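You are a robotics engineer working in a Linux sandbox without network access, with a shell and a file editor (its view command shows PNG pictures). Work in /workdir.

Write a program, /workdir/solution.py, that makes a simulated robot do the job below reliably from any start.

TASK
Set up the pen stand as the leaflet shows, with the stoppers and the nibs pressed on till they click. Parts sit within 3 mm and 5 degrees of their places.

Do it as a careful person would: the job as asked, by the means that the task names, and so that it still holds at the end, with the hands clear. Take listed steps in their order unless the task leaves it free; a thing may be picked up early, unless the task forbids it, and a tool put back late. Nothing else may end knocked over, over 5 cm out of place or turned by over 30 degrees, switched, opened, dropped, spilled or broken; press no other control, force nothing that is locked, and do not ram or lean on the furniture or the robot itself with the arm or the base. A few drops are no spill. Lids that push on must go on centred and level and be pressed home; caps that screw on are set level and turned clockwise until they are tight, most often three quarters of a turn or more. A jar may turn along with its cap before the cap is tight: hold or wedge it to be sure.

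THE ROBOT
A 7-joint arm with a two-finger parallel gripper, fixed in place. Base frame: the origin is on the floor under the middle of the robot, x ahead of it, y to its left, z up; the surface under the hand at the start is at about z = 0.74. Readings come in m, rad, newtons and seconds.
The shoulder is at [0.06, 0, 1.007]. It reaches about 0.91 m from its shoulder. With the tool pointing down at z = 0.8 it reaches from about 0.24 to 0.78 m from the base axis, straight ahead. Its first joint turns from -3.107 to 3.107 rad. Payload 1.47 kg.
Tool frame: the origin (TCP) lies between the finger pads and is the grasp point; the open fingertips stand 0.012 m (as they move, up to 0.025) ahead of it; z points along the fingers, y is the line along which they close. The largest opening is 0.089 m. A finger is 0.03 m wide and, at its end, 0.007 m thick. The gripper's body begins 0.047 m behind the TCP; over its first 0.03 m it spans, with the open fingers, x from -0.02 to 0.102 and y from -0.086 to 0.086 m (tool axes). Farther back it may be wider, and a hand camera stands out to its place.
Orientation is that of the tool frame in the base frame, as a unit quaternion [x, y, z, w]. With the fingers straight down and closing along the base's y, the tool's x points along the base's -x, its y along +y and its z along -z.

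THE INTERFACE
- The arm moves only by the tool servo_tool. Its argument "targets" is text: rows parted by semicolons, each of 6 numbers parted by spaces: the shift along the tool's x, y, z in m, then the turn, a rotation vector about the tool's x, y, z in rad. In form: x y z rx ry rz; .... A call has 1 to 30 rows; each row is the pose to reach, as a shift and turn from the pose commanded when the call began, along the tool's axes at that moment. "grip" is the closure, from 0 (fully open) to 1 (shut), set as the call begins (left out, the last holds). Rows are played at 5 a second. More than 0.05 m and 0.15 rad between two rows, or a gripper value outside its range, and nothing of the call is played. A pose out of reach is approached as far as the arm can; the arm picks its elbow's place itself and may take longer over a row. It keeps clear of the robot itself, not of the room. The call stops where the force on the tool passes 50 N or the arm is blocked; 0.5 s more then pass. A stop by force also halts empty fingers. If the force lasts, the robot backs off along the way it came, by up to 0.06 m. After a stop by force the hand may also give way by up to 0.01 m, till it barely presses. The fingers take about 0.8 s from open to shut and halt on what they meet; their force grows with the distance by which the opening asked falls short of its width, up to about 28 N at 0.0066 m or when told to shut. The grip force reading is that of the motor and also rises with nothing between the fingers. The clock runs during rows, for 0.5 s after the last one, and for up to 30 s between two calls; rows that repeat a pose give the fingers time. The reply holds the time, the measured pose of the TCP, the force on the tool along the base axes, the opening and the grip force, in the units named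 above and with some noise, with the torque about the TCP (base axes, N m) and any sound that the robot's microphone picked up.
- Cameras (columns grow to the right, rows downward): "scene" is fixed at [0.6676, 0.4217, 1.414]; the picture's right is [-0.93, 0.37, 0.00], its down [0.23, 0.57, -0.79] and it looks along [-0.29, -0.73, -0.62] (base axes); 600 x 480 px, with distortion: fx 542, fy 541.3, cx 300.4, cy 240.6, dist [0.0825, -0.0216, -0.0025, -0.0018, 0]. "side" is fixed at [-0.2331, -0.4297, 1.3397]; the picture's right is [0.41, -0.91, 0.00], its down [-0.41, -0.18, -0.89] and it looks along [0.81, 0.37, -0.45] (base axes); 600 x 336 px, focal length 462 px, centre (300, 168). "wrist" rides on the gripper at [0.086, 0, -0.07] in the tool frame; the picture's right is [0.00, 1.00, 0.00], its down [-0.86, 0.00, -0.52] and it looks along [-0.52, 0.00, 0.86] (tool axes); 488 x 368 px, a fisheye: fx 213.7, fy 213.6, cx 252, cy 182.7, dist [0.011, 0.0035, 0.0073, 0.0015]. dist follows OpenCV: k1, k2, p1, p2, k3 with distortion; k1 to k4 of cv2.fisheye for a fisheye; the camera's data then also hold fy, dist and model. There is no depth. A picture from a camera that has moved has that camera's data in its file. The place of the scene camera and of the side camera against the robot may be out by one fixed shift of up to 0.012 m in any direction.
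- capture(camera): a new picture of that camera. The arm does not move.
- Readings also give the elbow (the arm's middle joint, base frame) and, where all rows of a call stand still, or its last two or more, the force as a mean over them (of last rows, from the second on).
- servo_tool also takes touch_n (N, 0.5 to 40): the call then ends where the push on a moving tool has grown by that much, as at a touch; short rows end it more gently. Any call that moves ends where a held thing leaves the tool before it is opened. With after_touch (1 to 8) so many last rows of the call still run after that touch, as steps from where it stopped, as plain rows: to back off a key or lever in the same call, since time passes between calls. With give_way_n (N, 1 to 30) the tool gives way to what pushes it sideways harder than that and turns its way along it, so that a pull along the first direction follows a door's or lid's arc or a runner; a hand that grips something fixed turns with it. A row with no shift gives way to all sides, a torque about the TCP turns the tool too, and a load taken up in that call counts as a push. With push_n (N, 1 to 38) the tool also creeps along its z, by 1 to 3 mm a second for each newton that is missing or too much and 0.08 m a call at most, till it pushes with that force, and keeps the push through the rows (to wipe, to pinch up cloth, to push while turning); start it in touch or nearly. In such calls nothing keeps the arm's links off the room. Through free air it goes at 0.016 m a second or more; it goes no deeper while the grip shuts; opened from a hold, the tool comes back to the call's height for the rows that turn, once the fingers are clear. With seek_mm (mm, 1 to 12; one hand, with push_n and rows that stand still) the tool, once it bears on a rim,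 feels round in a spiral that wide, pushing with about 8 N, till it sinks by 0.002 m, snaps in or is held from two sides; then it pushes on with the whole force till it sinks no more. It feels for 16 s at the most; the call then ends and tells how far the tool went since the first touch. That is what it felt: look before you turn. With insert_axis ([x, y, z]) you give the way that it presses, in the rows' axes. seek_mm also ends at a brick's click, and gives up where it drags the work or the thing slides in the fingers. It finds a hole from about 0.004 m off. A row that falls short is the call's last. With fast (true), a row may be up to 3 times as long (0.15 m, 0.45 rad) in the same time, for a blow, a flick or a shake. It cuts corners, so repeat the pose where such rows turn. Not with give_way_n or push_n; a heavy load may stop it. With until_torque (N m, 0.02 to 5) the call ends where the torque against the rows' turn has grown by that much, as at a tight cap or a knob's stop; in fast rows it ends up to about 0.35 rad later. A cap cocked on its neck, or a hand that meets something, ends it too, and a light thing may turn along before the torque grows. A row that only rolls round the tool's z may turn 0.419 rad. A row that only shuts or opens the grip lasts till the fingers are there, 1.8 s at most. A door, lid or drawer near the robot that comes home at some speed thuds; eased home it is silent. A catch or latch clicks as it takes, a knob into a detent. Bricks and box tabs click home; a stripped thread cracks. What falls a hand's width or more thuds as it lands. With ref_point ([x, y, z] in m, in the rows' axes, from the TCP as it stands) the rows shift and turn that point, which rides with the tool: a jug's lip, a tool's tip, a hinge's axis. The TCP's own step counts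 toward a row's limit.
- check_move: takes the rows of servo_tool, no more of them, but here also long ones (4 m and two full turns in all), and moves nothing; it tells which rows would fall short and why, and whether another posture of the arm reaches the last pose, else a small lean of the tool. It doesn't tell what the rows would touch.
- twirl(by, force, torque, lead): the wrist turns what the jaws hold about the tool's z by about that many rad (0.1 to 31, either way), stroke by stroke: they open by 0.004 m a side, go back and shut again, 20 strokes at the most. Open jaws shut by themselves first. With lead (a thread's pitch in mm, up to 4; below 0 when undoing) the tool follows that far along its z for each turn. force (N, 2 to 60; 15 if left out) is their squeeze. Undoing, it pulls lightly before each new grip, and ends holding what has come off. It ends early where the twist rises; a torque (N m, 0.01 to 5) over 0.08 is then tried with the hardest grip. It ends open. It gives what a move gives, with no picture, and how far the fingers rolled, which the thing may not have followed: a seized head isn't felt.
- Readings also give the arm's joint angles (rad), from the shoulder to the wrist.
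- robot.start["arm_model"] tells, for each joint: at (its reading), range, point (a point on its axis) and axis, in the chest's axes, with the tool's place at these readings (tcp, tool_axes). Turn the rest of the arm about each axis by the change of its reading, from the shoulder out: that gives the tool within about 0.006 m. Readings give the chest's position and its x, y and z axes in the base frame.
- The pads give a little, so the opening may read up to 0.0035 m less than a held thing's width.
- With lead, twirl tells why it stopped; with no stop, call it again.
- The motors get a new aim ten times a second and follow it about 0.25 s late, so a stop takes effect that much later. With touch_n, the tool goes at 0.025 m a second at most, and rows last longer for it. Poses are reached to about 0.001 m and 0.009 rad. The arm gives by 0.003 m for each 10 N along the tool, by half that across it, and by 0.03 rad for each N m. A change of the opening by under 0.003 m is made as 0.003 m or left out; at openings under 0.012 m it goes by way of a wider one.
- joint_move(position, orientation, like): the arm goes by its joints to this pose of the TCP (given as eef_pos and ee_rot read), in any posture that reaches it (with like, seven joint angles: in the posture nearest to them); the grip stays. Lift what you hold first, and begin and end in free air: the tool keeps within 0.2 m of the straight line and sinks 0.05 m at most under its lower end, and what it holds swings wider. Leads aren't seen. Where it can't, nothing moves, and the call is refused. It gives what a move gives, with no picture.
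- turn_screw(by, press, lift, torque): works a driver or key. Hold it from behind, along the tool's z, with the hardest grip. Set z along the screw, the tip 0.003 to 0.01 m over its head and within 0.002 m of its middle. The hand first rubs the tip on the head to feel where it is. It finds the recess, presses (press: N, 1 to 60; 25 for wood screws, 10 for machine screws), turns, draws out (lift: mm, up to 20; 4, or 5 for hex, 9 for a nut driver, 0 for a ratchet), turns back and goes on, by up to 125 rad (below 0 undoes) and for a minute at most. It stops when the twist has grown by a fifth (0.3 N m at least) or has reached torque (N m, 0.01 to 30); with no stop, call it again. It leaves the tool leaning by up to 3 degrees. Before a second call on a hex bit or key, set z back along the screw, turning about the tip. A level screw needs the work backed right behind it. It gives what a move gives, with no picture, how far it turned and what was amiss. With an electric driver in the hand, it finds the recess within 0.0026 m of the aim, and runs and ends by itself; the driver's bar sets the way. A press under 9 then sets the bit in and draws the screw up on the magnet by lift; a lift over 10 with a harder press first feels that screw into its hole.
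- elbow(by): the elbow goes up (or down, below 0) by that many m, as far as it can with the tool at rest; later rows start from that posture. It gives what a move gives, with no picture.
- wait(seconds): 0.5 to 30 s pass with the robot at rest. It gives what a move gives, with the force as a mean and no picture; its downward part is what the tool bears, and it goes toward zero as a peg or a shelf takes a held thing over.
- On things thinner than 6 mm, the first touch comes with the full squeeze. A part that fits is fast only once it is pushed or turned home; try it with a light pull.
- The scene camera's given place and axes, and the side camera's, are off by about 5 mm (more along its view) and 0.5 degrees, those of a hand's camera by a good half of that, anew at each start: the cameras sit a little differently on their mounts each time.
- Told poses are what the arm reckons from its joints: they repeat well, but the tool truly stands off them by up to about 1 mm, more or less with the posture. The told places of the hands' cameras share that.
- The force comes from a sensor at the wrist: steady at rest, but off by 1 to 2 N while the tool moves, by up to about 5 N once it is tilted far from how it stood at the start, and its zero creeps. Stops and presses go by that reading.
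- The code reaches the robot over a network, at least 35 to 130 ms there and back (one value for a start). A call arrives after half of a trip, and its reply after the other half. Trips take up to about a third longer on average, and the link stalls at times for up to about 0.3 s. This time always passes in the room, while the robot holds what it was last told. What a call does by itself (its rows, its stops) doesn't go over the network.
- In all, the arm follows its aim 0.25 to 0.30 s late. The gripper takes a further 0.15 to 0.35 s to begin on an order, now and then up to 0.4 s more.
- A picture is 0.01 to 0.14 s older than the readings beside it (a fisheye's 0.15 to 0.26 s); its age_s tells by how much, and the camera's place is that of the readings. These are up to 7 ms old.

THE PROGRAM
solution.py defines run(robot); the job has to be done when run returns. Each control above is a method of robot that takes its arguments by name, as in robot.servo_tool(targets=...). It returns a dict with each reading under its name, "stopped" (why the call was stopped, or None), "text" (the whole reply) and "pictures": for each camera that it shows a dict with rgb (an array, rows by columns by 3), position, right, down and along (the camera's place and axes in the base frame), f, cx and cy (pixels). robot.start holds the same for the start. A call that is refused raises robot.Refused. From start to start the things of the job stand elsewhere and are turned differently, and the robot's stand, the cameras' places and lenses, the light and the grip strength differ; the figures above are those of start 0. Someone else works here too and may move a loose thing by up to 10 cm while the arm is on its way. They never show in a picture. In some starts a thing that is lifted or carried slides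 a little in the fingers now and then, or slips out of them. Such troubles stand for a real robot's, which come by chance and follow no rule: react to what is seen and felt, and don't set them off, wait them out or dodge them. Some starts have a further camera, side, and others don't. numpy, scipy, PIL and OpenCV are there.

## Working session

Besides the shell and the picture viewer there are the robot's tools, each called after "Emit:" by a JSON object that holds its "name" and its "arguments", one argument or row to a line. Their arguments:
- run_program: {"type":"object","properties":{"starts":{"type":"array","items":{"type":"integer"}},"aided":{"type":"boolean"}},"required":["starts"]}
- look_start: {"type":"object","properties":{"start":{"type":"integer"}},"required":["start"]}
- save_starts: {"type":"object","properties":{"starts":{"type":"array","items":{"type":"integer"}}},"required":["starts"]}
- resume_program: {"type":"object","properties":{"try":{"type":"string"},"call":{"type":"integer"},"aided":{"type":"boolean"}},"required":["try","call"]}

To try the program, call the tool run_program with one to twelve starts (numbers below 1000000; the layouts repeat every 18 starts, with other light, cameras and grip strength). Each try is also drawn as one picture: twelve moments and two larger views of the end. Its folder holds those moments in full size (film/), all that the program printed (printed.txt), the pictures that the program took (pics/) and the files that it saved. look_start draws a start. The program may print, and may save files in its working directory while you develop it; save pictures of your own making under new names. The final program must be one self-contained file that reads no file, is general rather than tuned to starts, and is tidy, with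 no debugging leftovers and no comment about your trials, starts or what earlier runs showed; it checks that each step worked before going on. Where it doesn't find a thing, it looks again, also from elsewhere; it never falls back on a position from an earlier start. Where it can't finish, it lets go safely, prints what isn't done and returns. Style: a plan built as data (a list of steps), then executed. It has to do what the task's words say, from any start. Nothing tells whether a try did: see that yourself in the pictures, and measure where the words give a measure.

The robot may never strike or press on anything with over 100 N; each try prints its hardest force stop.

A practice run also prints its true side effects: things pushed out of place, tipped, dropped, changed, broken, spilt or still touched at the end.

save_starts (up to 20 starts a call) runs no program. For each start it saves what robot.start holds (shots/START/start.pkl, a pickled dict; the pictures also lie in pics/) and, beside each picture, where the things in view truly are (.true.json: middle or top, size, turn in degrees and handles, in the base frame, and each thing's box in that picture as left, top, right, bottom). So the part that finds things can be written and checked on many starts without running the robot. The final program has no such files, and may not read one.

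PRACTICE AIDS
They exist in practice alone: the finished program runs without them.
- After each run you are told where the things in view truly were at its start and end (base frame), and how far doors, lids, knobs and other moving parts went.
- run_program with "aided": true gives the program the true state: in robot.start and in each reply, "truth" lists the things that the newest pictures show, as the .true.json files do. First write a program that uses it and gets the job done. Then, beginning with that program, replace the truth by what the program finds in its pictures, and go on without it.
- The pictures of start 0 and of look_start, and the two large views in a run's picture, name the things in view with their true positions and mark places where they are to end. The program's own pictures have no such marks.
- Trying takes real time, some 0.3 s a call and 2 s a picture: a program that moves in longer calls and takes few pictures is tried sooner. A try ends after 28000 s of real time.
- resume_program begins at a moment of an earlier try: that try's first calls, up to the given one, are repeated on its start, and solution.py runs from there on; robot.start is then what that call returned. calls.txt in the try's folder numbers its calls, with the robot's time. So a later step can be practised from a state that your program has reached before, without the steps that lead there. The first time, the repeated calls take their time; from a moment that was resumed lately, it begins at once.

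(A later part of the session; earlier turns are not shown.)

```bash
cd /workdir; cat src/40_plan.py; sed -n 80,140p dev/logwrap.py
```

```text
# ------------------------------------------------------- choosing grasps and paths

# Where a part may be gripped: from and to which height, its width there, how far the fingertips may
# reach past the middle of that stretch, best first (all in mm), whether it is taken by its two ends,
# and the least share of the stretch that the pads must cover.
Grip = namedtuple('Grip', 'low high width depths ends cover', defaults=[False, 0.45])
KNOB = Grip(17.2, 26.4, 14.8, (8.5, 6, 3.5, 11.5))
SHAFT = (Grip(104.3, 120.6, 12.2, (10, 7, 4.5, 3, 2)), Grip(76, 92, 11.2, (4.5, 2.5)), Grip(46, 62, 10, (4, 2.5)),
         Grip(6, 22, 8.8, (3.5, 2)))
WAIST = (Grip(72, 96, 11.2, (7, 4.5, 3.8, 10), cover=0.85),)
GRIPS = {'inkwell': (Grip(17.4, 31, 41.6, (7, 4.5, 2, 10)), Grip(0, 33, 33, (8, 5.5, 3, 11), True)),
         'stopper': (KNOB, Grip(7, 10.2, 29.2, (7, 4.5, 2, 10))),
         'black holder': SHAFT, 'red holder': SHAFT,
         'nib': (Grip(6, 18, 8, (4.5, 2.8, 2, 1.2, 7.5)), Grip(14, 24, 8, (2.8, 1.5)))}
# A part that lies goes straight to its place only in a grip in which it does not swing.
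STEADY_GRIPS = {'black holder': WAIST, 'red holder': WAIST, 'nib': GRIPS['nib']}
PRESS_GRIPS = {'stopper': (KNOB,), 'nib': (Grip(21, 31, 7.6, (5.5, 3, 8.5)),)}
Hold = namedtuple('Hold', 'cost pose width')
Transfer = namedtuple('Transfer', 'cost hold pick place goal')
LIFT = 45 * MM
SLIDES = np.arange(0, 0.16, 0.01)
SPINS = turn(np.arange(0, 360, 5)[:, None] * DEG * Z)


@lru_cache(maxsize=None)
def hand_points(*gaps):
    """Points on the hand at these openings, in the tool frame, and the room that each of them is to keep."""
    groups = [(box.skin(8 * MM), 4 * MM) for box in PALM[:1] + FITTINGS] + [(PALM[1].skin(14 * MM), 6 * MM)]
    for gap in gaps:
        boxes = fingers(gap)
        groups += [(box.skin(5.5 * MM), 0) for box in boxes[:4]] + [(box.skin(9 * MM), 2 * MM) for box in boxes[4:]]
    return np.vstack([points for points, _ in groups]), np.concatenate([np.full(len(p), room) for p, room in groups])


@lru_cache(maxsize=None)
def hand_corners(gap):
    """Fewer points on the hand, for a first check."""
    boxes = fingers(gap) + PALM + FITTINGS
    return np.vstack([box.skin(0.02) for box in boxes[:2]] + [box.skin(1) for box in boxes[2:]])


def distances(points, things, within):
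    """How far the points are from the table and the things, as far as that is less than `within`."""
    least = points[..., 2] - TABLE_Z
    for thing in things:
        near = norm(points - thing.middle) < thing.radius + within
        if near.any():
            least[near] = np.minimum(least[near], thing.distance(points[near]) - 4 * MM * (thing.kind == 'leaflet'))
    return least


def clearance(tools, gaps, things, load=None):
    """For each tool pose, how near the hand, the arm and the points of a load come to the table or a thing."""
    points, room = hand_points(*(round(gap, 3) for gap in gaps))
    if load is not None:
        points, room = np.vstack([points, load]), np.r_[room, np.zeros(len(load))]
    p, R = np.array([tool.p for tool in tools]), np.array([tool.R for tool in tools])
    elbow, wrist, _, _ = posture(p, R[..., 2])
    links = np.stack([p - WRIST_BACK * R[..., 2], wrist, 0.7 * wrist + 0.3 * elbow, 0.4 * wrist + 0.6 * elbow], 1)
    points = np.concatenate([points @ R.transpose(0, 2, 1) + p[:, None], links], 1)
    room = np.r_[room, [0.065] * 4]
    return np.minimum((distances(points, things, room + 0.02) - room).min(1), 0.02)


def opening_at(tool, width, things):
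    """How crowded a grip at this pose is, as a cost, and how far the fingers can open round it."""
    for extra, play in ((0, 12 * MM), (2.5, 6 * MM)):
        gaps = width, width + play
        room = clearance([tool], gaps, things)[0]
        if room > 0.5 * MM:
            room = min(room, *clearance([tool.shifted(up * LIFT * Z) for up in (0.4, 1)], gaps, things))
        if room > 0.5 * MM:
            return extra + 3 * max(0, 1 - room / (6 * MM)) ** 2, width + play
    return np.inf, width + play


@lru_cache(maxsize=None)
def holds_of(kind, grips):
    """The ways to hold a part; a hold's pose is that of the part in the tool frame."""
    part, holds = Thing(kind, Pose()), []
    for rank, grip in enumerate(grips):
        width = grip.width * MM
        tip, stretch = tip_of(width), np.linspace(grip.low, grip.high, 9)[:, None] * MM * Z
        turns = [turn(pitch * DEG * Y) @ np.diag([1, -1, -1]) for pitch in range(-162, 163, 6)]
        for R in [turn(side * 90 * DEG * X) for side in (-1, 1)] if grip.ends else turns:
            for aside, depth in grid((0, -5, 5, -10, 10, -13, 13), grip.depths):
                pose = Pose(np.array([aside * MM, 0, tip - depth * MM]) - stretch[4] @ R, R.T)
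                x, _, z = pose(stretch).T
                covered = np.mean((np.abs(x) < 13.5 * MM) & (z < tip - 1 * MM))
                if covered > grip.cover and part.distance(pose.local(hand_points(width + 2 * MM)[0])).min() > 0.6 * MM:
                    cost = abs(aside) / 12 + abs(depth - grip.depths[0]) / 8 + 1.5 * max(3.5 - depth, 0)
                    holds.append(Hold(cost + 3 * (1 - covered) + 2 * rank, pose, width))
    return holds


def lean_cost(lean):
    return lean / (25 * DEG) + (lean / (36 * DEG)) ** 3


def ranked(holds, *poses):
    """The holds, best first, each with the least that it can cost with the part at these poses."""
    pitches = np.array([angle(hold.pose.axis, -Z) for hold in holds])
    least = np.array([hold.cost for hold in holds]) + sum(lean_cost(np.abs(pose.tilt - pitches)) for pose in poses)
    return [(least[k], holds[k]) for k in np.argsort(least)]


class Leg:
    """The tool poses that put a hold on a part at a pose, one for each spin about its axis, with their costs."""

    def __init__(self, pose, hold, things):
        self.things, self.width, self.known = things, hold.width, {}
        back = hold.pose.inverse()
        self.p, self.R = pose(SPINS @ back.p), pose.R @ SPINS @ back.R
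        self.lean, self.slant = angle(self.R[..., 2], -Z), np.abs(self.R[:, 2, 1])
        self.corners = hand_corners(hold.width + 6 * MM) @ self.R.transpose(0, 2, 1) + self.p[:, None]
        self.fit = np.flatnonzero((self.corners[..., 2].min(1) > TABLE_Z) & (self.slant < 0.6) & (self.lean < 93 * DEG))

    @cached_property
    def costs(self):
        costs = np.full(len(SPINS), np.inf)
        k = self.fit[distances(self.corners[self.fit], self.things, 0.01).min(1) > 0.5 * MM]
        if len(k):
            strains = strain(self.p[k] + np.outer((0, LIFT), Z)[:, None], self.R[k]).sum(0)
            costs[k] = strains + lean_cost(self.lean[k]) + 10 * self.slant[k]
        return costs

    def tool(self, k):
        return Pose(self.p[k], self.R[k])

    def crowding(self, k):
        if k not in self.known:
            self.known[k] = opening_at(self.tool(k), self.width, self.things)[0]
        return self.known[k]


def strain(p, R):
    """A cost that grows towards the limits of the arm, and is infinite beyond them."""
    roll, slack = roll_of(p, R)
    cost = 0.03 * np.abs(roll) + np.clip((np.abs(roll) - 2.5) / 0.35, 0, 1) ** 2 + np.clip(1 - slack / 0.03, 0, 1) ** 2
    return np.where((slack > 0) & (np.abs(roll) < ROLL_LIMIT), cost, np.inf)


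def cheapest(legs, extra=0.0, limit=np.inf):
    """The spin that suits all these legs best: its cost and its index."""
    costs, best, covered = sum(leg.costs for leg in legs) + extra, (limit, None), set()
    for k in np.argsort(costs):
        if costs[k] + 0.1 >= best[0]:
            break
        if k not in covered:
            cost = costs[k] + sum(leg.crowding(k) for leg in legs)
            best = (cost, k) if cost < best[0] else best
            covered.update(range(k - 2, k + 3) if np.isfinite(cost) else ())
    return best


def plan_transfer(part, grips, goals, things, keep_facing=False):
    """The best way to take a part to one of the goals (cost, pose), or None."""
    best, impatience = Transfer(np.inf, *[None] * 4), 0
    for least, hold in ranked(holds_of(part.kind, grips), part.pose, goals[0][1]) if goals else ():
        impatience += 0.04 * bool(best.hold)
        if least + goals[0][0] + impatience >= best.cost:
            break
        pick, first = Leg(part.pose, hold, things), Leg(goals[0][1], hold, things)
        if not (len(pick.fit) and len(first.fit)) or len(goals) == 1 and np.isinf(first.costs).all():
            continue
        pick_cost, i = cheapest([pick], hold.cost, best.cost)
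        for goal_cost, goal in goals if i is not None else ():
            place = first if goal is goals[0][1] else Leg(goal, hold, things)
            cost, j = cheapest([place], pick_cost + goal_cost + 5 * keep_facing, best.cost)
            if j is not None:
                best = Transfer(cost, hold, pick.tool(i), place.tool(j), goal)
            cost, j = cheapest([pick, place], hold.cost + goal_cost, best.cost) if keep_facing else (0, None)
            if j is not None:
                best = Transfer(cost, hold, pick.tool(j), place.tool(j), goal)
    return best if best.hold else None


def plan_press(part, things):
    """A hold and a tool pose for pressing a part that sits in its place. A nib is taken by its blade's edges."""
    best = Transfer(np.inf, *[None] * 4)
    for least, hold in ranked(holds_of(part.kind, PRESS_GRIPS[part.kind]), part.pose):
        if least >= best.cost:
            break
        leg = Leg(part.pose, hold, things)
        askew = 1 - np.abs(leg.R[..., 1] @ part.pose.R[:, 0])
        cost, k = cheapest([leg], hold.cost + 12 * askew * (part.kind == 'nib'), best.cost)
        if k is not None:
            best = Transfer(cost, hold, leg.tool(k), leg.tool(k), part.pose)
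    return best if best.hold else None


def free_places(scene, part, tilt, count=4):
    """Goals (cost, pose) for putting a part down at a tilt, with room round it and within easy reach."""
    things = scene.without(part)
    points = grid(np.arange(0.3, 0.7, 0.015), scene.get('board').pose.p[1] + np.arange(-0.3, 0.3, 0.015), [TABLE_Z])
    floors = floor_at(points[:, None] + np.vstack([0 * Z, ring_of(10)]) * (part.radius + 5 * MM), things)
    points[:, 2] = floors[:, 0]
    room = np.min([t.distance(points + 20 * MM * Z) for t in things if t.kind != 'board'], 0) - part.radius
    costs = (3 * np.clip(1 - room / 0.06, 0, 1) ** 2 + 8 * np.abs(norm(points[:, :2]) - 0.5)
             + 2 * norm(points - part.middle) + 0.5 * (points[:, 2] == TABLE_Z))
    costs[(np.ptp(floors, axis=1) > 1 * MM) | (points[:, 2] > TABLE_Z + 15 * MM) | (room < 8 * MM)
          | (within(scene.table, points) < part.radius + 0.04)] = np.inf
    goals = []
    for _ in range(count):
        k = costs.argmin()
        if np.isfinite(costs[k]):
            for swing in (0, -0.8, 0.8, -1.6, 1.6) if tilt else (0,):
                pose = resting(part.kind, points[k], tilt * DEG, heading(points[k]) + swing, points[k, 2]).pose
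                goals.append((costs[k] + 0.3 * abs(swing), pose))
        costs[norm(points - points[k]) < 0.05] = np.inf
    return goals


def tightness(places, things):
    """How much the low things and the tall things hem in a hand that is to grip something at these places."""
    feet = places * (1, 1, 0) + floor_at(places, things)[..., None] * Z
    return sum(6 * np.clip(1 - distances(feet + height * Z, things, room) / room, 0, 1)
               for height, room in ((0.026, 0.026), (0.11, 0.075)))


def escapes(scene, part):
    """The level directions in which a part can slide to more room, each with a cost for each of the SLIDES."""
    things = scene.without(part)
    radius = min(part.solids[0].high[0], part.middle[2] - floor_at(part.middle, things))
    ways = np.vstack([SPINS[::every, 0] @ scene.get(kind).pose.R.T for kind, every in (('base', 3), ('board', 18))])
    for way in unit(ways * (1, 1, 0)):
        places = part.middle + np.outer(SLIDES, way)
        free = (distances(places, things, 0.02) > radius - 2 * MM) & (within(scene.table, places) > 0.05)
        free = np.logical_and.accumulate((free & (norm(places[:, :2]) < 0.85)) | (SLIDES == 0))
        tight = tightness(places, things)
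        costs = np.where(free & (tight < max(tight[0] - 1, 0.1)) & (SLIDES > 0.015), tight + 8 * SLIDES, np.inf)
        if costs.min() < np.inf:
            yield way, costs


def pushes(part, way, things):
    """Poses, each with a cost, at which the shut fingertips stand ready to push a part in a direction."""
    leans = np.vstack([0 * Z, *(lean * DEG * SPINS[::9, 0] for lean in (14, 27, 40))])
    frame = np.stack([way, np.cross(Z, way), Z], 1)
    R = (turn(leans)[:, None] @ SPINS[::6] @ np.diag([1, -1, -1])).reshape(-1, 3, 3)
    skin = (part.pose(part.solids[0].skin(2 * MM)) - part.middle) @ frame
    ahead, aside, up = (R @ np.vstack([box.skin(2 * MM) for box in fingers(0)[:2]]).T).transpose(1, 0, 2)
    height = floor_at(part.middle + ring_of(8) * 2 * MM, things).min() + 1.5 * MM - part.middle[2] - up.min(1)
    face = np.where(up + height[:, None] < 1.5 * MM, aside, np.nan)
    edge, width = np.nanmin(face, 1), np.nanmax(face, 1) - np.nanmin(face, 1)
    back = skin[:, 0].min() - np.where(up + height[:, None] < skin[:, 2].max(), ahead, -1).max(1) - 4 * MM
    R = frame @ R
    for share in (0.5, 0.15, 0.85, 0, 1):
        p = part.middle + np.stack([back, -edge - share * width, height], 1) @ frame.T
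        costs = strain(p, R) + lean_cost(angle(R[..., 2], -Z)) + 8 * (share - 0.5) ** 2 + 12 * MM / (width + 4 * MM)
        clear = distances(hand_corners(0) @ R.transpose(0, 2, 1) + p[:, None], things, 0.01).min(1) > 1 * MM
        yield from ((costs[k], Pose(p[k], R[k])) for k in np.flatnonzero(clear & np.isfinite(costs)))


def plan_shove(scene, part):
    """Tool poses from and to which the shut fingertips push a part out of a tight place, or None."""
    things, best = scene.without(part), (np.inf, None)
    options = [(cost + costs, start, way) for way, costs in escapes(scene, part)
               for cost, start in pushes(part, way, things)]
    for costs, start, way in sorted(options, key=lambda option: option[0].min()):
        if costs.min() + 0.1 >= best[0]:
            break
        path = np.outer(SLIDES, way)
        clear = distances(start(hand_corners(0)) + path[:, None], things, 0.01).min(1) > 1 * MM
        costs = costs + strain(start.p + path, np.tile(start.R, (len(path), 1, 1)))
        costs[~np.logical_and.accumulate(clear)] = np.inf
        k = costs.argmin()
        steps = [LIFT * Z, 0.4 * LIFT * Z, *(path[:k + 1] + 2 * MM * Z), path[k] + LIFT * Z]
        if costs[k] < best[0] and clearance([start.shifted(step) for step in steps], [0], things).min() > 1 * MM:
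            best = costs[k], (start, start.shifted(path[k]))
    return best[1]


def route(a, b, gap, things, load=None):
    """Tool poses from a to b that the arm reaches and that keep clear of the things.

    The way is as low and as straight as that allows, and a load is carried at half the pace.
    """
    pace = 0.036 if load is None else 0.018
    need = min(0.012, *(clearance([a, b], [gap], things, load) - 1 * MM))
    slack = min(0, *slack_of([a, b])) - 4 * MM
    detours = grid((0, 0.012, 0.025, 0.05, 0.08, 0.12, 0.17, 0.23, -0.06, -0.12), (0, 0.07), (0, 1))
    for rise, inward, upright in sorted(detours, key=lambda detour: np.abs(detour) @ (1, 1.2, 0.03)):
        stops = [a]
        for end in (a, b):
            p = np.r_[end.p[:2] - inward * unit(end.p[:2]), max(end.p[2], max(a.p[2], b.p[2]) + rise)]
            stops.append(Pose(p, tool_axes(p, -Z if upright else end.axis, roll_of(end.p, end.R)[0])))
        legs = [(c, d) for c, d in zip(stops, stops[1:] + [b]) if norm(d.p - c.p) + norm(turn_of(c.R.T @ d.R)) > 1e-3]
        fine = [b] + [pose for leg in legs for pose in sweep(*leg, step=0.012, swing=0.07)]
        if slack_of(fine).min() > slack and clearance(fine, [gap], things, load).min() >= need:
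            return [pose for leg in legs for pose in (*sweep(*leg, step=pace), leg[1])] or [b]
    raise Trouble('there is no clear way for the hand')
    r = _check(thing, views, *a)
    if len(views) == 1 and r[0] < 0.6 and _ST['tag'] == 'check_surroundings' and r[3]: _log('colour', thing.kind, '%.2f %.2f %.2f %d' % r)
    return r
def confirm(part, views, *a, **kw):
    r = _confirm(part, views, *a, **kw)
    _log('confirm %.2f' % r, '' if len(views) == 1 else 'e%.2f ' % _ST['edges'] + _th(part))
    return r
DROPS = ['nib', 'nib']
LIFT_DROPS = []
SEAT_DROPS = []
import os as _os
_follow = Worker.follow
def _drop_follow(self, poses, **o):
    if self.part and _ST['tag'] in ('deliver', 'set_down') and len(poses) > 7 and not o and _ST['drops'] and _ST['drops'][0] in self.part.kind:
        if _ST['rng'].random() < 0.6 or _ST.get('skipped'):
            _ST['drops'].pop(0); _ST['skipped'] = False
            k = int(_ST['rng'].integers(1, len(poses) - 3))
            self.arm.follow(poses[:k], rest=0)
            _log('INJECTED DROP', self.part.kind, _v(self.arm.tool.p))
            self.arm.follow(poses[k:k + 4], rest=0, grip=float(1 - (self.hold.width + 0.012) / FULL_GAP))
            self.arm.open_to(0)
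            self.check_grip()
        _ST['skipped'] = True
    return _follow(self, poses, **o)
Worker.follow = _drop_follow
_take = Worker.take
def _drop_take(self, part, transfer, lift=True):
    r = _take(self, part, transfer, lift)
    if r and lift and _ST['lift'] and _ST['lift'][0] in part.kind:
        _ST['lift'].pop(0); a = _ST['rng'].uniform(0, 6.28); u = _ST['rng'].uniform(0, 1)
        self.move(self.arm.tool.shifted(u * 4 * MM * np.array([np.cos(a), np.sin(a), 0]) + u * 0.06 * Z))
        _log('INJECTED DROP', self.part.kind, _v(self.arm.tool.p))
        self.arm.open_to(self.hold.width + 0.012); self.arm.open_to(0); self.check_grip()
    return r
Worker.take = _drop_take
_insert = Worker.insert
def _drop_insert(self, step, home):
    if _ST['seat'] and _ST['seat'][0] in step.kind:
        _ST['seat'].pop(0); a = _ST['rng'].uniform(0, 6.28)
        self.move(self.arm.tool.shifted(_ST['rng'].uniform(2, 9) * MM * np.array([np.cos(a), np.sin(a), 0]) + _ST['rng'].uniform(0, 0.015) * Z))
        _log('INJECTED DROP', self.part.kind, _v(self.arm.tool.p - home.p))
        self.arm.open_to(self.hold.width + 0.012); self.rise()
    return _insert(self, step, home)
Worker.insert = _drop_insert
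if SEAT_DROPS:
    PLAN = PLAN[:4] if 'holder' not in SEAT_DROPS else PLAN
_run, _init = run, Arm.__init__
def _arm_init(self, robot):
    _ST['arm'] = self; _init(self, robot)
Arm.__init__ = _arm_init
def run(robot):
    _ST['resumed'] = robot.start['time'] > 1
    _ST['rng'] = np.random.default_rng(int(robot.start['pictures']['wrist']['rgb'].sum()) if 'wrist' in robot.start.get('pictures', {}) else 1); _ST['drops'] = list(DROPS); _ST['seat'] = list(SEAT_DROPS); _ST['lift'] = list(LIFT_DROPS); _log(_os.getcwd())
    try:
        _run(_Robot(robot))
    except Exception:
        _log(_tb.format_exc()); raise
    finally:
        a = _ST['arm']
        _pk.dump(dict(log=_LOG, mount=(a.camera.mount.p, a.camera.mount.R), tint=a.camera.tint), open('shots.pkl', 'wb'))
        _log('end cpu%.0f calls %d' % (_time.time() - _ST['t0'], _ST['n']))
```

```bash
cd /workdir; grep -n "take nib@(474" runs/043_start303/trace.txt; awk '/take nib@\(474/{f=1} f{print; n++} n>14{exit}' runs/043_start303/trace.txt | cut -c1-200; awk '/take nib@\(472.8/{f=1} f{print; n++} n>14{exit}' runs/043_start303/trace.txt | cut -c1-200
```

```text
618:  > take nib@(474.2 86.8 783.8) t90.0 h-123 [err(0.2 1.8 -0.2) t90 y-36] T(cost 25.7 pick (472.6 84.3 805.8)t180 place (608.7 292.5 913.7)t90 goal (628.9 283.9 891.7)t0 w8.0) True cpu695
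  > take nib@(474.2 86.8 783.8) t90.0 h-123 [err(0.2 1.8 -0.2) t90 y-36] T(cost 25.7 pick (472.6 84.3 805.8)t180 place (608.7 292.5 913.7)t90 goal (628.9 283.9 891.7)t0 w8.0) True cpu695
   #229 t457 r1 grip=0.775 (559.5 260.8 964.5) lean0 j(-0.4 0.1 1.2 2.3) F(-0.3 0.0 -0.2) gap20.5 gf0  
   #230 t463 r30  (473.2 84.2 964.5) lean0 j(-0.4 -0.1 1.1 -0.7) F(-0.1 0.2 0.0) gap20.5 gf0  
   #231 t465 r7  (473.1 84.2 850.7) lean0 j(-0.4 0.0 0.7 -0.8) F(-0.2 0.2 -0.1) gap20.5 gf0  
   #232 capture
   refit 0.84 moved(0.0 -0.0 -0.0) nib@(474.0 85.9 783.8) t90.0 h-126 [err(0.0 0.9 -0.2) t90 y-36]
   confirm 0.78 
   > check_surroundings  cpu717
   #233 t468 r3  (471.5 83.4 831.0) lean0 j(-0.4 0.0 0.7 -0.8) F(-0.2 0.3 -0.2) gap20.5 gf0  
   #234 t469 r2  (472.0 83.8 830.7) lean0 j(-0.4 0.0 0.7 -0.8) F(-0.3 0.1 -0.1) gap20.5 gf0  
   #235 t471 r6 touch_n=4 (472.7 83.1 805.2) lean0 j(-0.4 0.1 0.6 -0.8) F(-0.4 0.1 0.0) gap20.5 gf0  
   #236 t476 r1 grip=1 (472.8 83.0 805.4) lean0 j(-0.4 0.1 0.6 -0.8) F(0.3 -0.1 0.6) gap12.5 gf28  
   !  the nib is not where it was
  !  the nib is not where it was
 !  the nib is not where it was
  > take nib@(472.8 87.8 783.8) t90.0 h-126 [err(0.8 0.8 -0.2) t90 y-37] T(cost 25.7 pick (471.1 85.3 805.8)t180 place (608.4 293.0 913.4)t90 goal (628.6 284.4 891.4)t0 w8.0) True cpu859
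   #253 t540 r1 grip=0.775 (582.0 313.7 964.3) lean0 j(-0.5 0.2 1.3 2.3) F(-0.1 0.1 -0.6) gap20.1 gf0  
   #254 t547 r30  (470.9 85.5 964.3) lean0 j(-0.5 -0.1 1.1 -0.7) F(-0.4 0.3 -0.7) gap20.1 gf0  
   #255 t549 r6  (471.7 85.1 850.7) lean0 j(-0.5 0.0 0.7 -0.8) F(-0.4 0.2 -0.5) gap20.1 gf0  
   #256 capture
   refit 0.70 moved(-0.0 0.0 -0.0) nib@(472.5 87.4 783.8) t90.0 h-127 [err(0.5 0.4 -0.2) t90 y-37]
   confirm 0.66 
   > check_surroundings  cpu877
   #257 t551 r3  (470.3 85.2 831.4) lean0 j(-0.5 0.0 0.7 -0.8) F(-0.3 0.1 -0.5) gap20.1 gf0  
   #258 t552 r2  (470.1 85.1 830.6) lean0 j(-0.5 0.1 0.7 -0.8) F(-0.2 0.2 -0.6) gap20.1 gf0  
   #259 t553 r2  (471.6 85.1 830.4) lean0 j(-0.5 0.0 0.7 -0.8) F(-0.2 0.1 -0.5) gap20.1 gf0  
   #260 t555 r6 touch_n=4 (470.4 84.8 805.9) lean0 j(-0.5 0.1 0.6 -0.8) F(-0.1 0.1 -0.4) gap20.1 gf0  
   #261 t561 r1 grip=1 (470.4 84.8 805.9) lean0 j(-0.5 0.1 0.6 -0.8) F(-0.3 0.1 -0.2) gap12.5 gf28  
   !  the nib is not where it was
  !  the nib is not where it was
```

```bash
cd /workdir; cat src/10_shapes.py | sed -n 1,360p
```

```text
"""Set up the pen stand: inkwells, stoppers, pen holders and nibs, in the leaflet's order.

Everything is found by fitting solid models of the parts to the wrist camera's
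pictures. Grasps and paths are chosen against the same models. The plan is the
list PLAN at the end of this file; run() works through it and checks each step.
"""
from collections import Counter, namedtuple
from contextlib import contextmanager
from functools import cached_property, lru_cache

import cv2
import numpy as np
from scipy.ndimage import gaussian_filter, map_coordinates
from scipy.spatial.transform import Rotation

MM = 0.001
DEG = np.pi / 180
X, Y, Z = np.eye(3)
TABLE_Z = 0.74
GREEN, LEATHER, WOOD, DARK_WOOD, SLATE, GREY, BRASS, WHITE, RED, BLACK, HAND, PAPER = range(12)
UNLIT = {SLATE: GREY, WOOD: DARK_WOOD}


# ------------------------------------------------------------------ geometry

def unit(v):
    return np.asarray(v) / (norm(v)[..., None] + 1e-12)


def norm(v):
    return np.sqrt(dot(v, v))


def dot(a, b):
    return np.einsum('...i,...i', a, b)


def square_to(v, axis):
    return v - axis * dot(v, axis)[..., None]


def turn(vector):
    return Rotation.from_rotvec(vector).as_matrix()


def turn_of(matrix):
    return Rotation.from_matrix(matrix).as_rotvec()


def angle(a, b):
    return np.arccos(np.clip(dot(unit(a), unit(b)), -1, 1))


def between(a, b):
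    """The least turn from direction a to direction b."""
    return unit(np.cross(a, b)) * angle(a, b)


def heading(v):
    return np.arctan2(v[1], v[0])


def grid(*axes):
    """All combinations of the values, one to a row."""
    return np.stack(np.meshgrid(*axes, indexing='ij'), -1).reshape(-1, len(axes))


def ring_of(count):
    """Level directions, evenly spaced."""
    a = (np.arange(count) + 0.5) * 2 * np.pi / count
    return np.stack([np.cos(a), np.sin(a), 0 * a], 1)


class Pose:
    """A place p and axes R; calling it maps points out of its frame."""

    def __init__(self, p=(0, 0, 0), R=np.eye(3)):
        self.p, self.R = np.array(p, float), np.array(R, float)

    def __call__(self, points):
        return np.asarray(points) @ self.R.T + self.p

    def __matmul__(self, other):
        return Pose(self(other.p), self.R @ other.R)

    def local(self, points):
        return (points - self.p) @ self.R

    def inverse(self):
        return Pose(-self.p @ self.R, self.R.T)

    def shifted(self, by):
        return Pose(self.p + by, self.R)

    @property
    def axis(self):
        return self.R[:, 2]

    @property
    def tilt(self):
        return angle(self.axis, Z)


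# Each solid tells how far points are from it (distance), where rays meet it and what stuff
# they meet there (hit), which edges it shows (outline), and points on its surface (skin).

def slab(origin, rays, low, high):
    """Where rays enter and leave a box."""
    step = 1 / np.where(np.abs(rays) < 1e-9, 1e-9, rays)
    a, b = (low - origin) * step, (high - origin) * step
    return np.maximum(np.minimum(a, b).max(1), 0), np.maximum(a, b).min(1)


class Box:
    """A box between two corners, with round holes (x, y, radius, height of the floor) in its top, all in mm."""

    def __init__(self, low, high, stuff, holes=(), frame=Pose(), sharp='top sides'):
        self.low, self.high = np.array(low) * MM, np.array(high) * MM
        self.stuff, self.frame, self.holes = stuff, frame, np.array(holes) * MM
        size = self.high - self.low
        lines = []
        for k, (i, j) in enumerate(((1, 2), (0, 2), (0, 1))):
            count = int(np.clip(size[k] / (3 * MM), 3, 40))
            for a in (self.low, self.high):
                for b in (self.low, self.high):
                    if ('sides' if k == 2 else 'top' if b is self.high else 'foot') in sharp:
                        points = np.zeros((count, 3))
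                        points[:, k] = self.low[k] + size[k] * np.linspace(0.06, 0.94, count)
                        points[:, i], points[:, j] = a[i], b[j]
                        lines.append((points, np.tile(np.eye(3)[k], (count, 1))))
        for x, y, radius, _ in holes:
            ring = ring_of(int(16 + 2 * radius))
            lines.append(((ring * radius + (x, y, high[2])) * MM, np.cross(Z, ring)))
        self.lines = lines

    def distance(self, points):
        d = np.maximum(self.low - points, points - self.high)
        d = norm(np.maximum(d, 0)) + np.minimum(d.max(-1), 0)
        for x, y, radius, floor in self.holes:
            d = np.maximum(d, np.minimum(radius - norm(points[..., :2] - (x, y)), points[..., 2] - floor))
        return d

    def hit(self, origin, rays, shrink=0.0):
        enter, leave = slab(origin, rays, self.low + shrink, self.high - shrink)
        side = origin[2] + enter * rays[:, 2] < self.high[2] - shrink - 1e-5
        return np.where(enter < leave, enter, np.inf), np.where(side, UNLIT.get(self.stuff, self.stuff), self.stuff)

    def outline(self, eye):
        return self.lines

    def skin(self, spacing):
        points = grid(*(np.linspace(a, b, int(np.ceil((b - a) / spacing)) + 1) for a, b in zip(self.low, self.high)))
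        return self.frame(points[self.distance(points) > -1e-6])


class Lathe:
    """A turned solid. Its profile lists (radius mm, height mm, stuff from there on, sharp)."""
    CELL, MARGIN = 0.2 * MM, 16 * MM

    def __init__(self, profile, frame=Pose()):
        self.frame = frame
        self.rz = np.array([row[:2] for row in profile]) * MM
        (_, bottom), (radius, top) = self.rz.min(0), self.rz.max(0)
        self.low, self.high = np.array([-radius, -radius, bottom]), np.array([radius, radius, top])
        r, z = np.meshgrid(np.arange(0, radius + self.MARGIN, self.CELL),
                           np.arange(bottom - self.MARGIN, top + self.MARGIN, self.CELL), indexing='ij')
        nodes = np.stack([r, z], -1)
        gaps, inside = [], np.zeros(r.shape, bool)
        for a, b in zip(self.rz[:-1], self.rz[1:]):
            along = np.clip((nodes - a) @ (b - a) / ((b - a) @ (b - a)), 0, 1)
            gaps.append(norm(nodes - a - along[..., None] * (b - a)))
            if a[1] != b[1]:
                inside ^= ((a[1] > z) != (b[1] > z)) & (r < a[0] + (z - a[1]) * (b[0] - a[0]) / (b[1] - a[1]))
        self.field = np.min(gaps, 0) * np.where(inside, -1, 1)
        self.stuffs = np.array([row[2] for row in profile])[np.argmin(gaps, 0)]
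        self.lines = []
        for r, z, _, sharp in profile:
            if sharp:
                ring = ring_of(int(16 + 2 * r))
                self.lines.append(((ring * r + Z * z) * MM, np.cross(Z, ring)))

    def cells(self, points):
        i = np.hypot(points[..., 0], points[..., 1]) / self.CELL
        j = (points[..., 2] - self.low[2] + self.MARGIN) / self.CELL
        ci, cj = np.minimum(i, self.field.shape[0] - 1), np.clip(j, 0, self.field.shape[1] - 1)
        return ((ci + 0.5).astype(int), (cj + 0.5).astype(int)), np.hypot(i - ci, j - cj) * self.CELL

    def distance(self, points):
        cell, beyond = self.cells(points)
        d = self.field[cell]
        return np.where(beyond > 0, np.hypot(d, beyond), d)

    def hit(self, origin, rays, shrink=0.0):
        depth, stuff = np.full(len(rays), np.inf), np.zeros(len(rays), int)
        enter, leave = slab(origin, rays, self.low, self.high)
        k = np.flatnonzero(enter < leave)
        if len(k):
            t = enter[k, None] + (leave - enter)[k, None] * np.linspace(0, 1, 40)
            points = origin + t[..., None] * rays[k, None]
            solid = self.distance(points) < -shrink
            rows, first = np.arange(len(k)), solid.argmax(1)
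            depth[k] = np.where(solid.any(1), t[rows, first], np.inf)
            stuff[k] = self.stuffs[self.cells(points[rows, first])[0]]
        return depth, stuff

    def outline(self, eye):
        lines = list(self.lines)
        reach, bearing = np.hypot(eye[0], eye[1]) + 1e-9, heading(eye)
        for a, b in zip(self.rz[:-1], self.rz[1:]):
            dr, dz = b - a
            if dz < 1.9 * MM:
                continue
            cosine = (a[0] + dr * (eye[2] - a[1]) / dz) / reach
            if abs(cosine) < 0.97:
                count = max(2, int(dz / (1.6 * MM)))
                rz = a + (b - a) * ((np.arange(count) + 0.5) / count)[:, None]
                for side in (-1, 1):
                    phi = bearing + side * np.arccos(cosine)
                    out = np.array([np.cos(phi), np.sin(phi), 0])
                    lines.append((rz[:, :1] * out + rz[:, 1:] * Z, np.tile(unit(dr * out + dz * Z), (count, 1))))
        return lines

    def skin(self, spacing):
        rz = np.vstack([np.linspace(a, b, int(norm(b - a) / spacing) + 1, endpoint=False)
                        for a, b in zip(self.rz[:-1], self.rz[1:])])
        return np.vstack([ring_of(1 + int(2 * np.pi * r / spacing)) * r + z * Z for r, z in rz])


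class NibTube(Lathe):
    """A tube whose upper part is cut away to a point on its -y side."""
    RADIUS, SHOULDER, LENGTH = 3.8 * MM, 20 * MM, 38 * MM

    def __init__(self):
        r, top = self.RADIUS / MM, self.LENGTH / MM
        super().__init__([(0, 0, BRASS, 0), (r, 0, BRASS, 1), (r, top, BRASS, 0), (0, top, BRASS, 0)])
        z = np.linspace(self.SHOULDER + 0.2 * MM, self.LENGTH - 0.3 * MM, 18)
        for side in (-1, 1):
            points = np.stack([side * np.sqrt(self.RADIUS ** 2 - self.cut(z) ** 2), self.cut(z), z], 1)
            self.lines.append((points, unit(np.gradient(points, axis=0))))

    def cut(self, z):
        return self.RADIUS * (2 * ((self.LENGTH - np.clip(z, 0, self.LENGTH)) / (self.LENGTH - self.SHOULDER)) ** 2 - 1)

    def distance(self, points):
        return np.maximum(super().distance(points), 0.8 * (points[..., 1] - self.cut(points[..., 2])))

    def outline(self, eye):
        return [(p[self.distance(p) < 0.3 * MM], t[self.distance(p) < 0.3 * MM]) for p, t in super().outline(eye)]


class Thing:
    """Some solids at a pose."""

    def __init__(self, kind, pose, solids=None):
        self.kind, self.pose = kind, pose
        self.solids = solids or MODELS[kind]

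    @property
    def middle(self):
        return self.pose(self.solids[0].frame((self.solids[0].low + self.solids[0].high) / 2))

    @property
    def standing(self):
        return abs(self.pose.axis[2]) > np.cos(30 * DEG)

    @property
    def radius(self):
        """That of a ball about the middle which holds the thing."""
        return norm(self.solids[0].high - self.solids[0].low) / 2 + 0.02 * (len(self.solids) > 1)

    def distance(self, points):
        return np.min([s.distance((self.pose @ s.frame).local(points)) for s in self.solids], 0)

    def outline(self, eye):
        """Points on the edges that show from the eye, with the edges' directions."""
        points, tangents = [], []
        for solid in self.solids:
            frame = self.pose @ solid.frame
            for p, t in solid.outline(frame.local(eye)):
                points.append(frame(p))
                tangents.append(t @ frame.R.T)
        return np.vstack(points), np.vstack(tangents)


def cast(things, eye, rays, shrink=0.0):
    """The depth and the stuff that each ray meets first; the table lies under everything."""
    depth = (TABLE_Z - shrink - eye[2]) / np.minimum(rays[:, 2], -1e-3)
    stuff = np.full(len(rays), GREEN)
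    for thing in things:
        for solid in thing.solids:
            frame = thing.pose @ solid.frame
            d, s = solid.hit(frame.local(eye), rays @ frame.R, shrink)
            nearer = d < depth
            depth, stuff = np.where(nearer, d, depth), np.where(nearer, s, stuff)
    return depth, stuff


# -------------------------------------------------------------------- models

# The shapes of the things, in mm, each in its own frame.
WELLS = [(-30, -16), (30, -16)]
SOCKETS = [(-64, 30), (64, 30)]
RACK = {'nib': [(0, -75, 30), (0, -25, 30)], 'black holder': [(0, 25, 6)], 'red holder': [(0, 75, 6)]}
WELL_FLOOR, SLATE_TOP, BLOCK_TOP = 10, 24, 30
SOCKET = [(0, 24, BRASS, 0), (10.9, 24, BRASS, 1), (10.9, 25.8, BRASS, 0), (8.1, 28, BRASS, 0), (8.1, 53, BRASS, 0),
          (9.7, 57, BRASS, 0), (9.7, 58, BRASS, 1), (7.7, 58, BRASS, 1), (5.2, 50, BRASS, 0), (5.2, 26, BRASS, 0),
          (0, 26, BRASS, 0)]
LEAFLET_LEAN = 30 * DEG


def holder(stuff):
    return [Lathe([(0, 0, stuff, 0), (4.4, 0, stuff, 1), (4.4, 30, stuff, 0), (5.6, 80, stuff, 0),
                   (5.3, 104.2, BRASS, 0), (6, 104.3, BRASS, 1), (6, 120.6, BRASS, 1), (2.7, 120.6, BRASS, 0),
                   (2.7, 128.4, BRASS, 1), (2, 129, BRASS, 0), (0, 129, BRASS, 0)])]


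MODELS = {
    'board': [Box((-193.9, -128.9, 0), (193.9, 128.9, 9.9), WOOD, sharp='top'),
              Box((-186.9, -121.9, 0), (186.9, 121.9, 10), LEATHER, sharp='top')],
    'base': [Box((-85, -55, 0), (85, 55, 6), GREY, sharp=''),
             Box((-82, -52, 0), (82, 52, SLATE_TOP), SLATE, [(x, y, 17.4, WELL_FLOOR) for x, y in WELLS], sharp='top')]
            + [Lathe(SOCKET, Pose((x * MM, y * MM, 0))) for x, y in SOCKETS],
    'block': [Box((-22.1, -98, 0), (22.1, 98, BLOCK_TOP), WOOD)],
    'leaflet': [Box((-212, 0, 0), (212, 3, 306), PAPER, frame=Pose(R=turn(-LEAFLET_LEAN * X)), sharp='top sides foot')],
    'inkwell': [Lathe([(0, 0, WHITE, 0), (15.7, 0, WHITE, 0), (16.9, 1.2, WHITE, 1), (16.9, 15, WHITE, 0),
                       (21, 17.4, WHITE, 1), (21, 21.7, WHITE, 1), (21, 25.5, WHITE, 1), (20.9, 28, WHITE, 0),
                       (20, 32.2, WHITE, 1), (18, 33, WHITE, 0), (10.3, 33, WHITE, 0), (9.6, 32.8, GREY, 1),
                       (9.6, 5, GREY, 0), (0, 5, GREY, 0)])],
    'stopper': [Lathe([(0, 0, WOOD, 0), (9, 0, WOOD, 1), (9.8, 1.2, WOOD, 0), (9.8, 7, BRASS, 0), (14.6, 7, BRASS, 1),
                       (14.6, 10.2, BRASS, 1), (4.8, 12, BRASS, 0), (4.8, 15, BRASS, 0), (7.4, 17.2, BRASS, 1),
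                       (7.4, 26.4, BRASS, 1), (4, 27.8, BRASS, 0), (0, 28, BRASS, 0)])],
    'black holder': holder(BLACK),
    'red holder': holder(RED),
    'nib': [NibTube()],
}

FULL_GAP = 0.0889
PAD = 16


def tip_of(gap):
    """How far the fingertips stand ahead of the TCP; they swing on an arc."""
    return np.sqrt(0.055 ** 2 - (0.0355 - (FULL_GAP - gap) / 2) ** 2) - 0.030


def fingers(gap, grow=0):
    """The boxes of both fingers and their links, in the tool frame."""
    y, z = gap / 2 / MM, tip_of(gap) / MM
    boxes = []
    for low, high in (((-PAD, y, z - 45), (PAD, y + 7, z)), ((-9, y + 7, z - 45), (9, y + 13.5, z - 9)),
                      ((-PAD, y, z - 62), (PAD, y + 20, z - 40)), ((-9, y, z - 95), (9, y + 42, z - 55))):
        for side in (0, np.pi):
            boxes.append(Box(np.array(low) - grow, np.array(high) + grow, HAND, frame=Pose(R=turn(side * Z)), sharp=''))
    return boxes


PALM = [Box((-23, -52, -110), (23, 52, -47), HAND, sharp=''), Box((-36, -50, -190), (36, 50, -110), HAND, sharp='')]
FITTINGS = [Box((-56, -19, -120), (-23, 19, -82), HAND, sharp=''),
            Box((-14, -13, -26), (14, 13, 0), HAND, frame=Pose((0.086, 0, -0.074), turn(-31 * DEG * Y)), sharp=''),
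            Box((-60, -7, -22), (-14, 7, -10), HAND, frame=Pose((0.086, 0, -0.074), turn(-31 * DEG * Y)), sharp='')]
```

```bash
cd /workdir; cat dev/p1.py; python3 dev/p1.py 043_start303 232 256; cat src/27_scene.py
```

```text
from lib import *
run=sys.argv[1]; V=load_run(run); ims=[]
for n in map(int,sys.argv[2:]):
    im=V[n].rgb[...,::-1].astype(np.uint8).copy(); cv2.putText(im,str(n),(5,20),0,.6,(0,255,255),2); ims.append(im)
while len(ims)%2: ims.append(ims[0]*0)
cv2.imwrite('/tmp/p.png',cv2.resize(np.vstack([np.hstack(ims[k:k+2]) for k in range(0,len(ims),2)]),None,fx=1.3,fy=1.3,interpolation=cv2.INTER_CUBIC))


class Trouble(Exception):
    """Something did not go as planned."""


def find_board(views):
    places = grid(*(np.arange(a, b, 0.025) for a, b in WORKSPACE.T), np.arange(0, 180, 15) * DEG)
    return search_face(views, 'board', places, TABLE_Z)


def find_fixtures(views):
    """The board, the base, the block and the leaflet. Fitting them also shows how the camera sits on its mount."""
    board = find_board(views)
    if not board:
        raise Trouble('the board is not in sight')
    level = TABLE_Z + 10 * MM
    offsets = np.arange(-0.3, 0.3, 0.02)
    places = grid(board.pose.p[0] + offsets, board.pose.p[1] + offsets, np.arange(0, 180, 15) * DEG)
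    base, block = (search_face(views, kind, places, level) for kind in ('base', 'block'))
    if not (base and block):
        raise Trouble('the base or the block is not in sight')
    base = max((base, Thing('base', base.pose @ HALF_TURN)), key=lambda t: colour_check(t, views, [board, block]).suits)
    fit(views, [board, base], [FLAT, FLAT], [block], (8, 5, 3, 2), mount_sigma=[4 * MM] * 3 + [0.008] * 3)
    refit(block, views, [board, base], FLAT, NUDGES)
    shares = fit(views, [board, base, block], [FLAT, NEARLY_FLAT, FLAT], (), (2, 1.5, 1.5),
                 mount_sigma=[2 * MM] * 3 + [0.004] * 3)
    if shares[1] < 0.42:
        raise Trouble('the base is not seen clearly')
    yaw, back, aside = grid(np.arange(0, 360, 10) * DEG, np.arange(0.16, 0.45, 0.03), np.arange(-0.2, 0.21, 0.04)).T
    places = np.stack([board.pose.p[0] - np.sin(yaw) * back + np.cos(yaw) * aside,
                       board.pose.p[1] + np.cos(yaw) * back + np.sin(yaw) * aside, yaw], 1)
    leaflet = search_face(views, 'leaflet', places, TABLE_Z)
    if leaflet:
        refit(leaflet, views, [board, base, block], FLAT, NUDGES, enough=0.95)
    return [thing for thing in (board, base, block, leaflet) if thing]


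def distinct(found):
    """The parts among these (sureness, part), surest first, less those that are another look at a surer one."""
    parts = []
    for _, part in sorted(found, key=lambda entry: -entry[0]):
        if all(norm(part.middle - other.middle) > max(1.5 * part.solids[0].high[0], 20 * MM) for other in parts):
            parts.append(part)
    return parts


class Scene:
    """What is where: all things but the one in the hand, and which of them sit in the plan's places."""

    def __init__(self, plan, views, in_hand=None, refuted=()):
        self.views, self.things, self.refuted = views, find_fixtures(views), refuted
        self.table = table_top(views)
        self.placed = {'base': self.get('base')}
        found = []
        for step in plan:
            if step.on in self.placed:
                part = Thing(step.kind, self.seat(step))
                riders = [Thing(s.kind, part.pose @ Pose(np.array(s.at) * MM)) for s in plan if s.on == step.name]
                sure = confirm_lodged(part, views, self.things + riders, True) * self.trust(part)
                if sure > 0.27 and self.is_home(part, step):
                    self.place(part, step)
                elif sure > SURE:
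                    found.append((sure, part))
        wanted = Counter(STOCK) - Counter([in_hand, *(thing.kind for thing in self.things)])
        found += self.racked(wanted)
        self.things += [part for _, part in found]
        self.complete = all([self.find_loose(kind, wanted[kind], found) for kind in STOCK])

    def get(self, kind):
        return next(thing for thing in self.things if thing.kind == kind)

    def without(self, *things):
        return [thing for thing in self.things if thing not in things]

    def loose(self, *kinds):
        return [thing for thing in self.things if thing.kind in kinds and thing not in self.placed.values()]

    def seat(self, step):
        return Pose(self.placed[step.on].pose(np.array(step.at) * MM), self.placed['base'].pose.R)

    def blockers(self, step):
        """The loose parts that are in the way at the step's place."""
        skin = self.seat(step)(MODELS[step.kind][0].skin(4 * MM))
        return [part for part in self.loose(*STOCK) if part.distance(skin).min() < 4 * MM]

    def is_home(self, part, step):
        seat = self.seat(step)
        return norm(part.pose.p - seat.p) < 3 * MM and angle(part.pose.axis, seat.axis) < 5 * DEG

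    def place(self, part, step):
        self.things.append(part)
        self.placed[step.name] = part

    def trust(self, part):
        """Less than 1 where a close look has already failed to find a part that stands or lies like this one."""
        return 0.85 ** sum(norm(t.middle - part.middle) < 20 * MM and t.standing == part.standing for t in self.refuted)

    def racked(self, wanted):
        """The parts on the block, each with how sure that is; they also tell which way round the block stands."""
        block, choices = self.get('block'), []
        for pose in (block.pose, block.pose @ HALF_TURN):
            parts = [Thing(kind, pose @ Pose(np.array(at) * MM)) for kind in RACK if wanted[kind] for at in RACK[kind]]
            found = [(confirm_lodged(part, self.views, self.things + parts) * self.trust(part), part) for part in parts]
            choices.append([(sure, part) for sure, part in found if sure > 0.3])
        return max(choices, key=lambda found: sum(sure for sure, _ in found))

    def find_loose(self, kind, count, found):
        """Keep the likeliest `count` parts of a kind, looking beyond those found if need be; says if all are there."""
        found = [(sure, part) for sure, part in found if part.kind == kind]
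        for sure, part in sightings(self.views, kind, self.things, self.table, count + 4) if len(found) < count else ():
            sure = sure and sure * self.trust(part)
            if sure > 0.32:
                found.append((sure, part))
            if sure > 0.32 and count > 1 and (kind != 'nib' or sure > 0.55):
                self.things.append(part)
            if len(distinct([entry for entry in found if entry[0] > 0.55])) >= count:
                if not (kind == 'nib' and sure and part.standing):
                    break
        self.things = self.without(*(part for _, part in found)) + distinct(found)[:count]
        return len(distinct(found)) >= count
```

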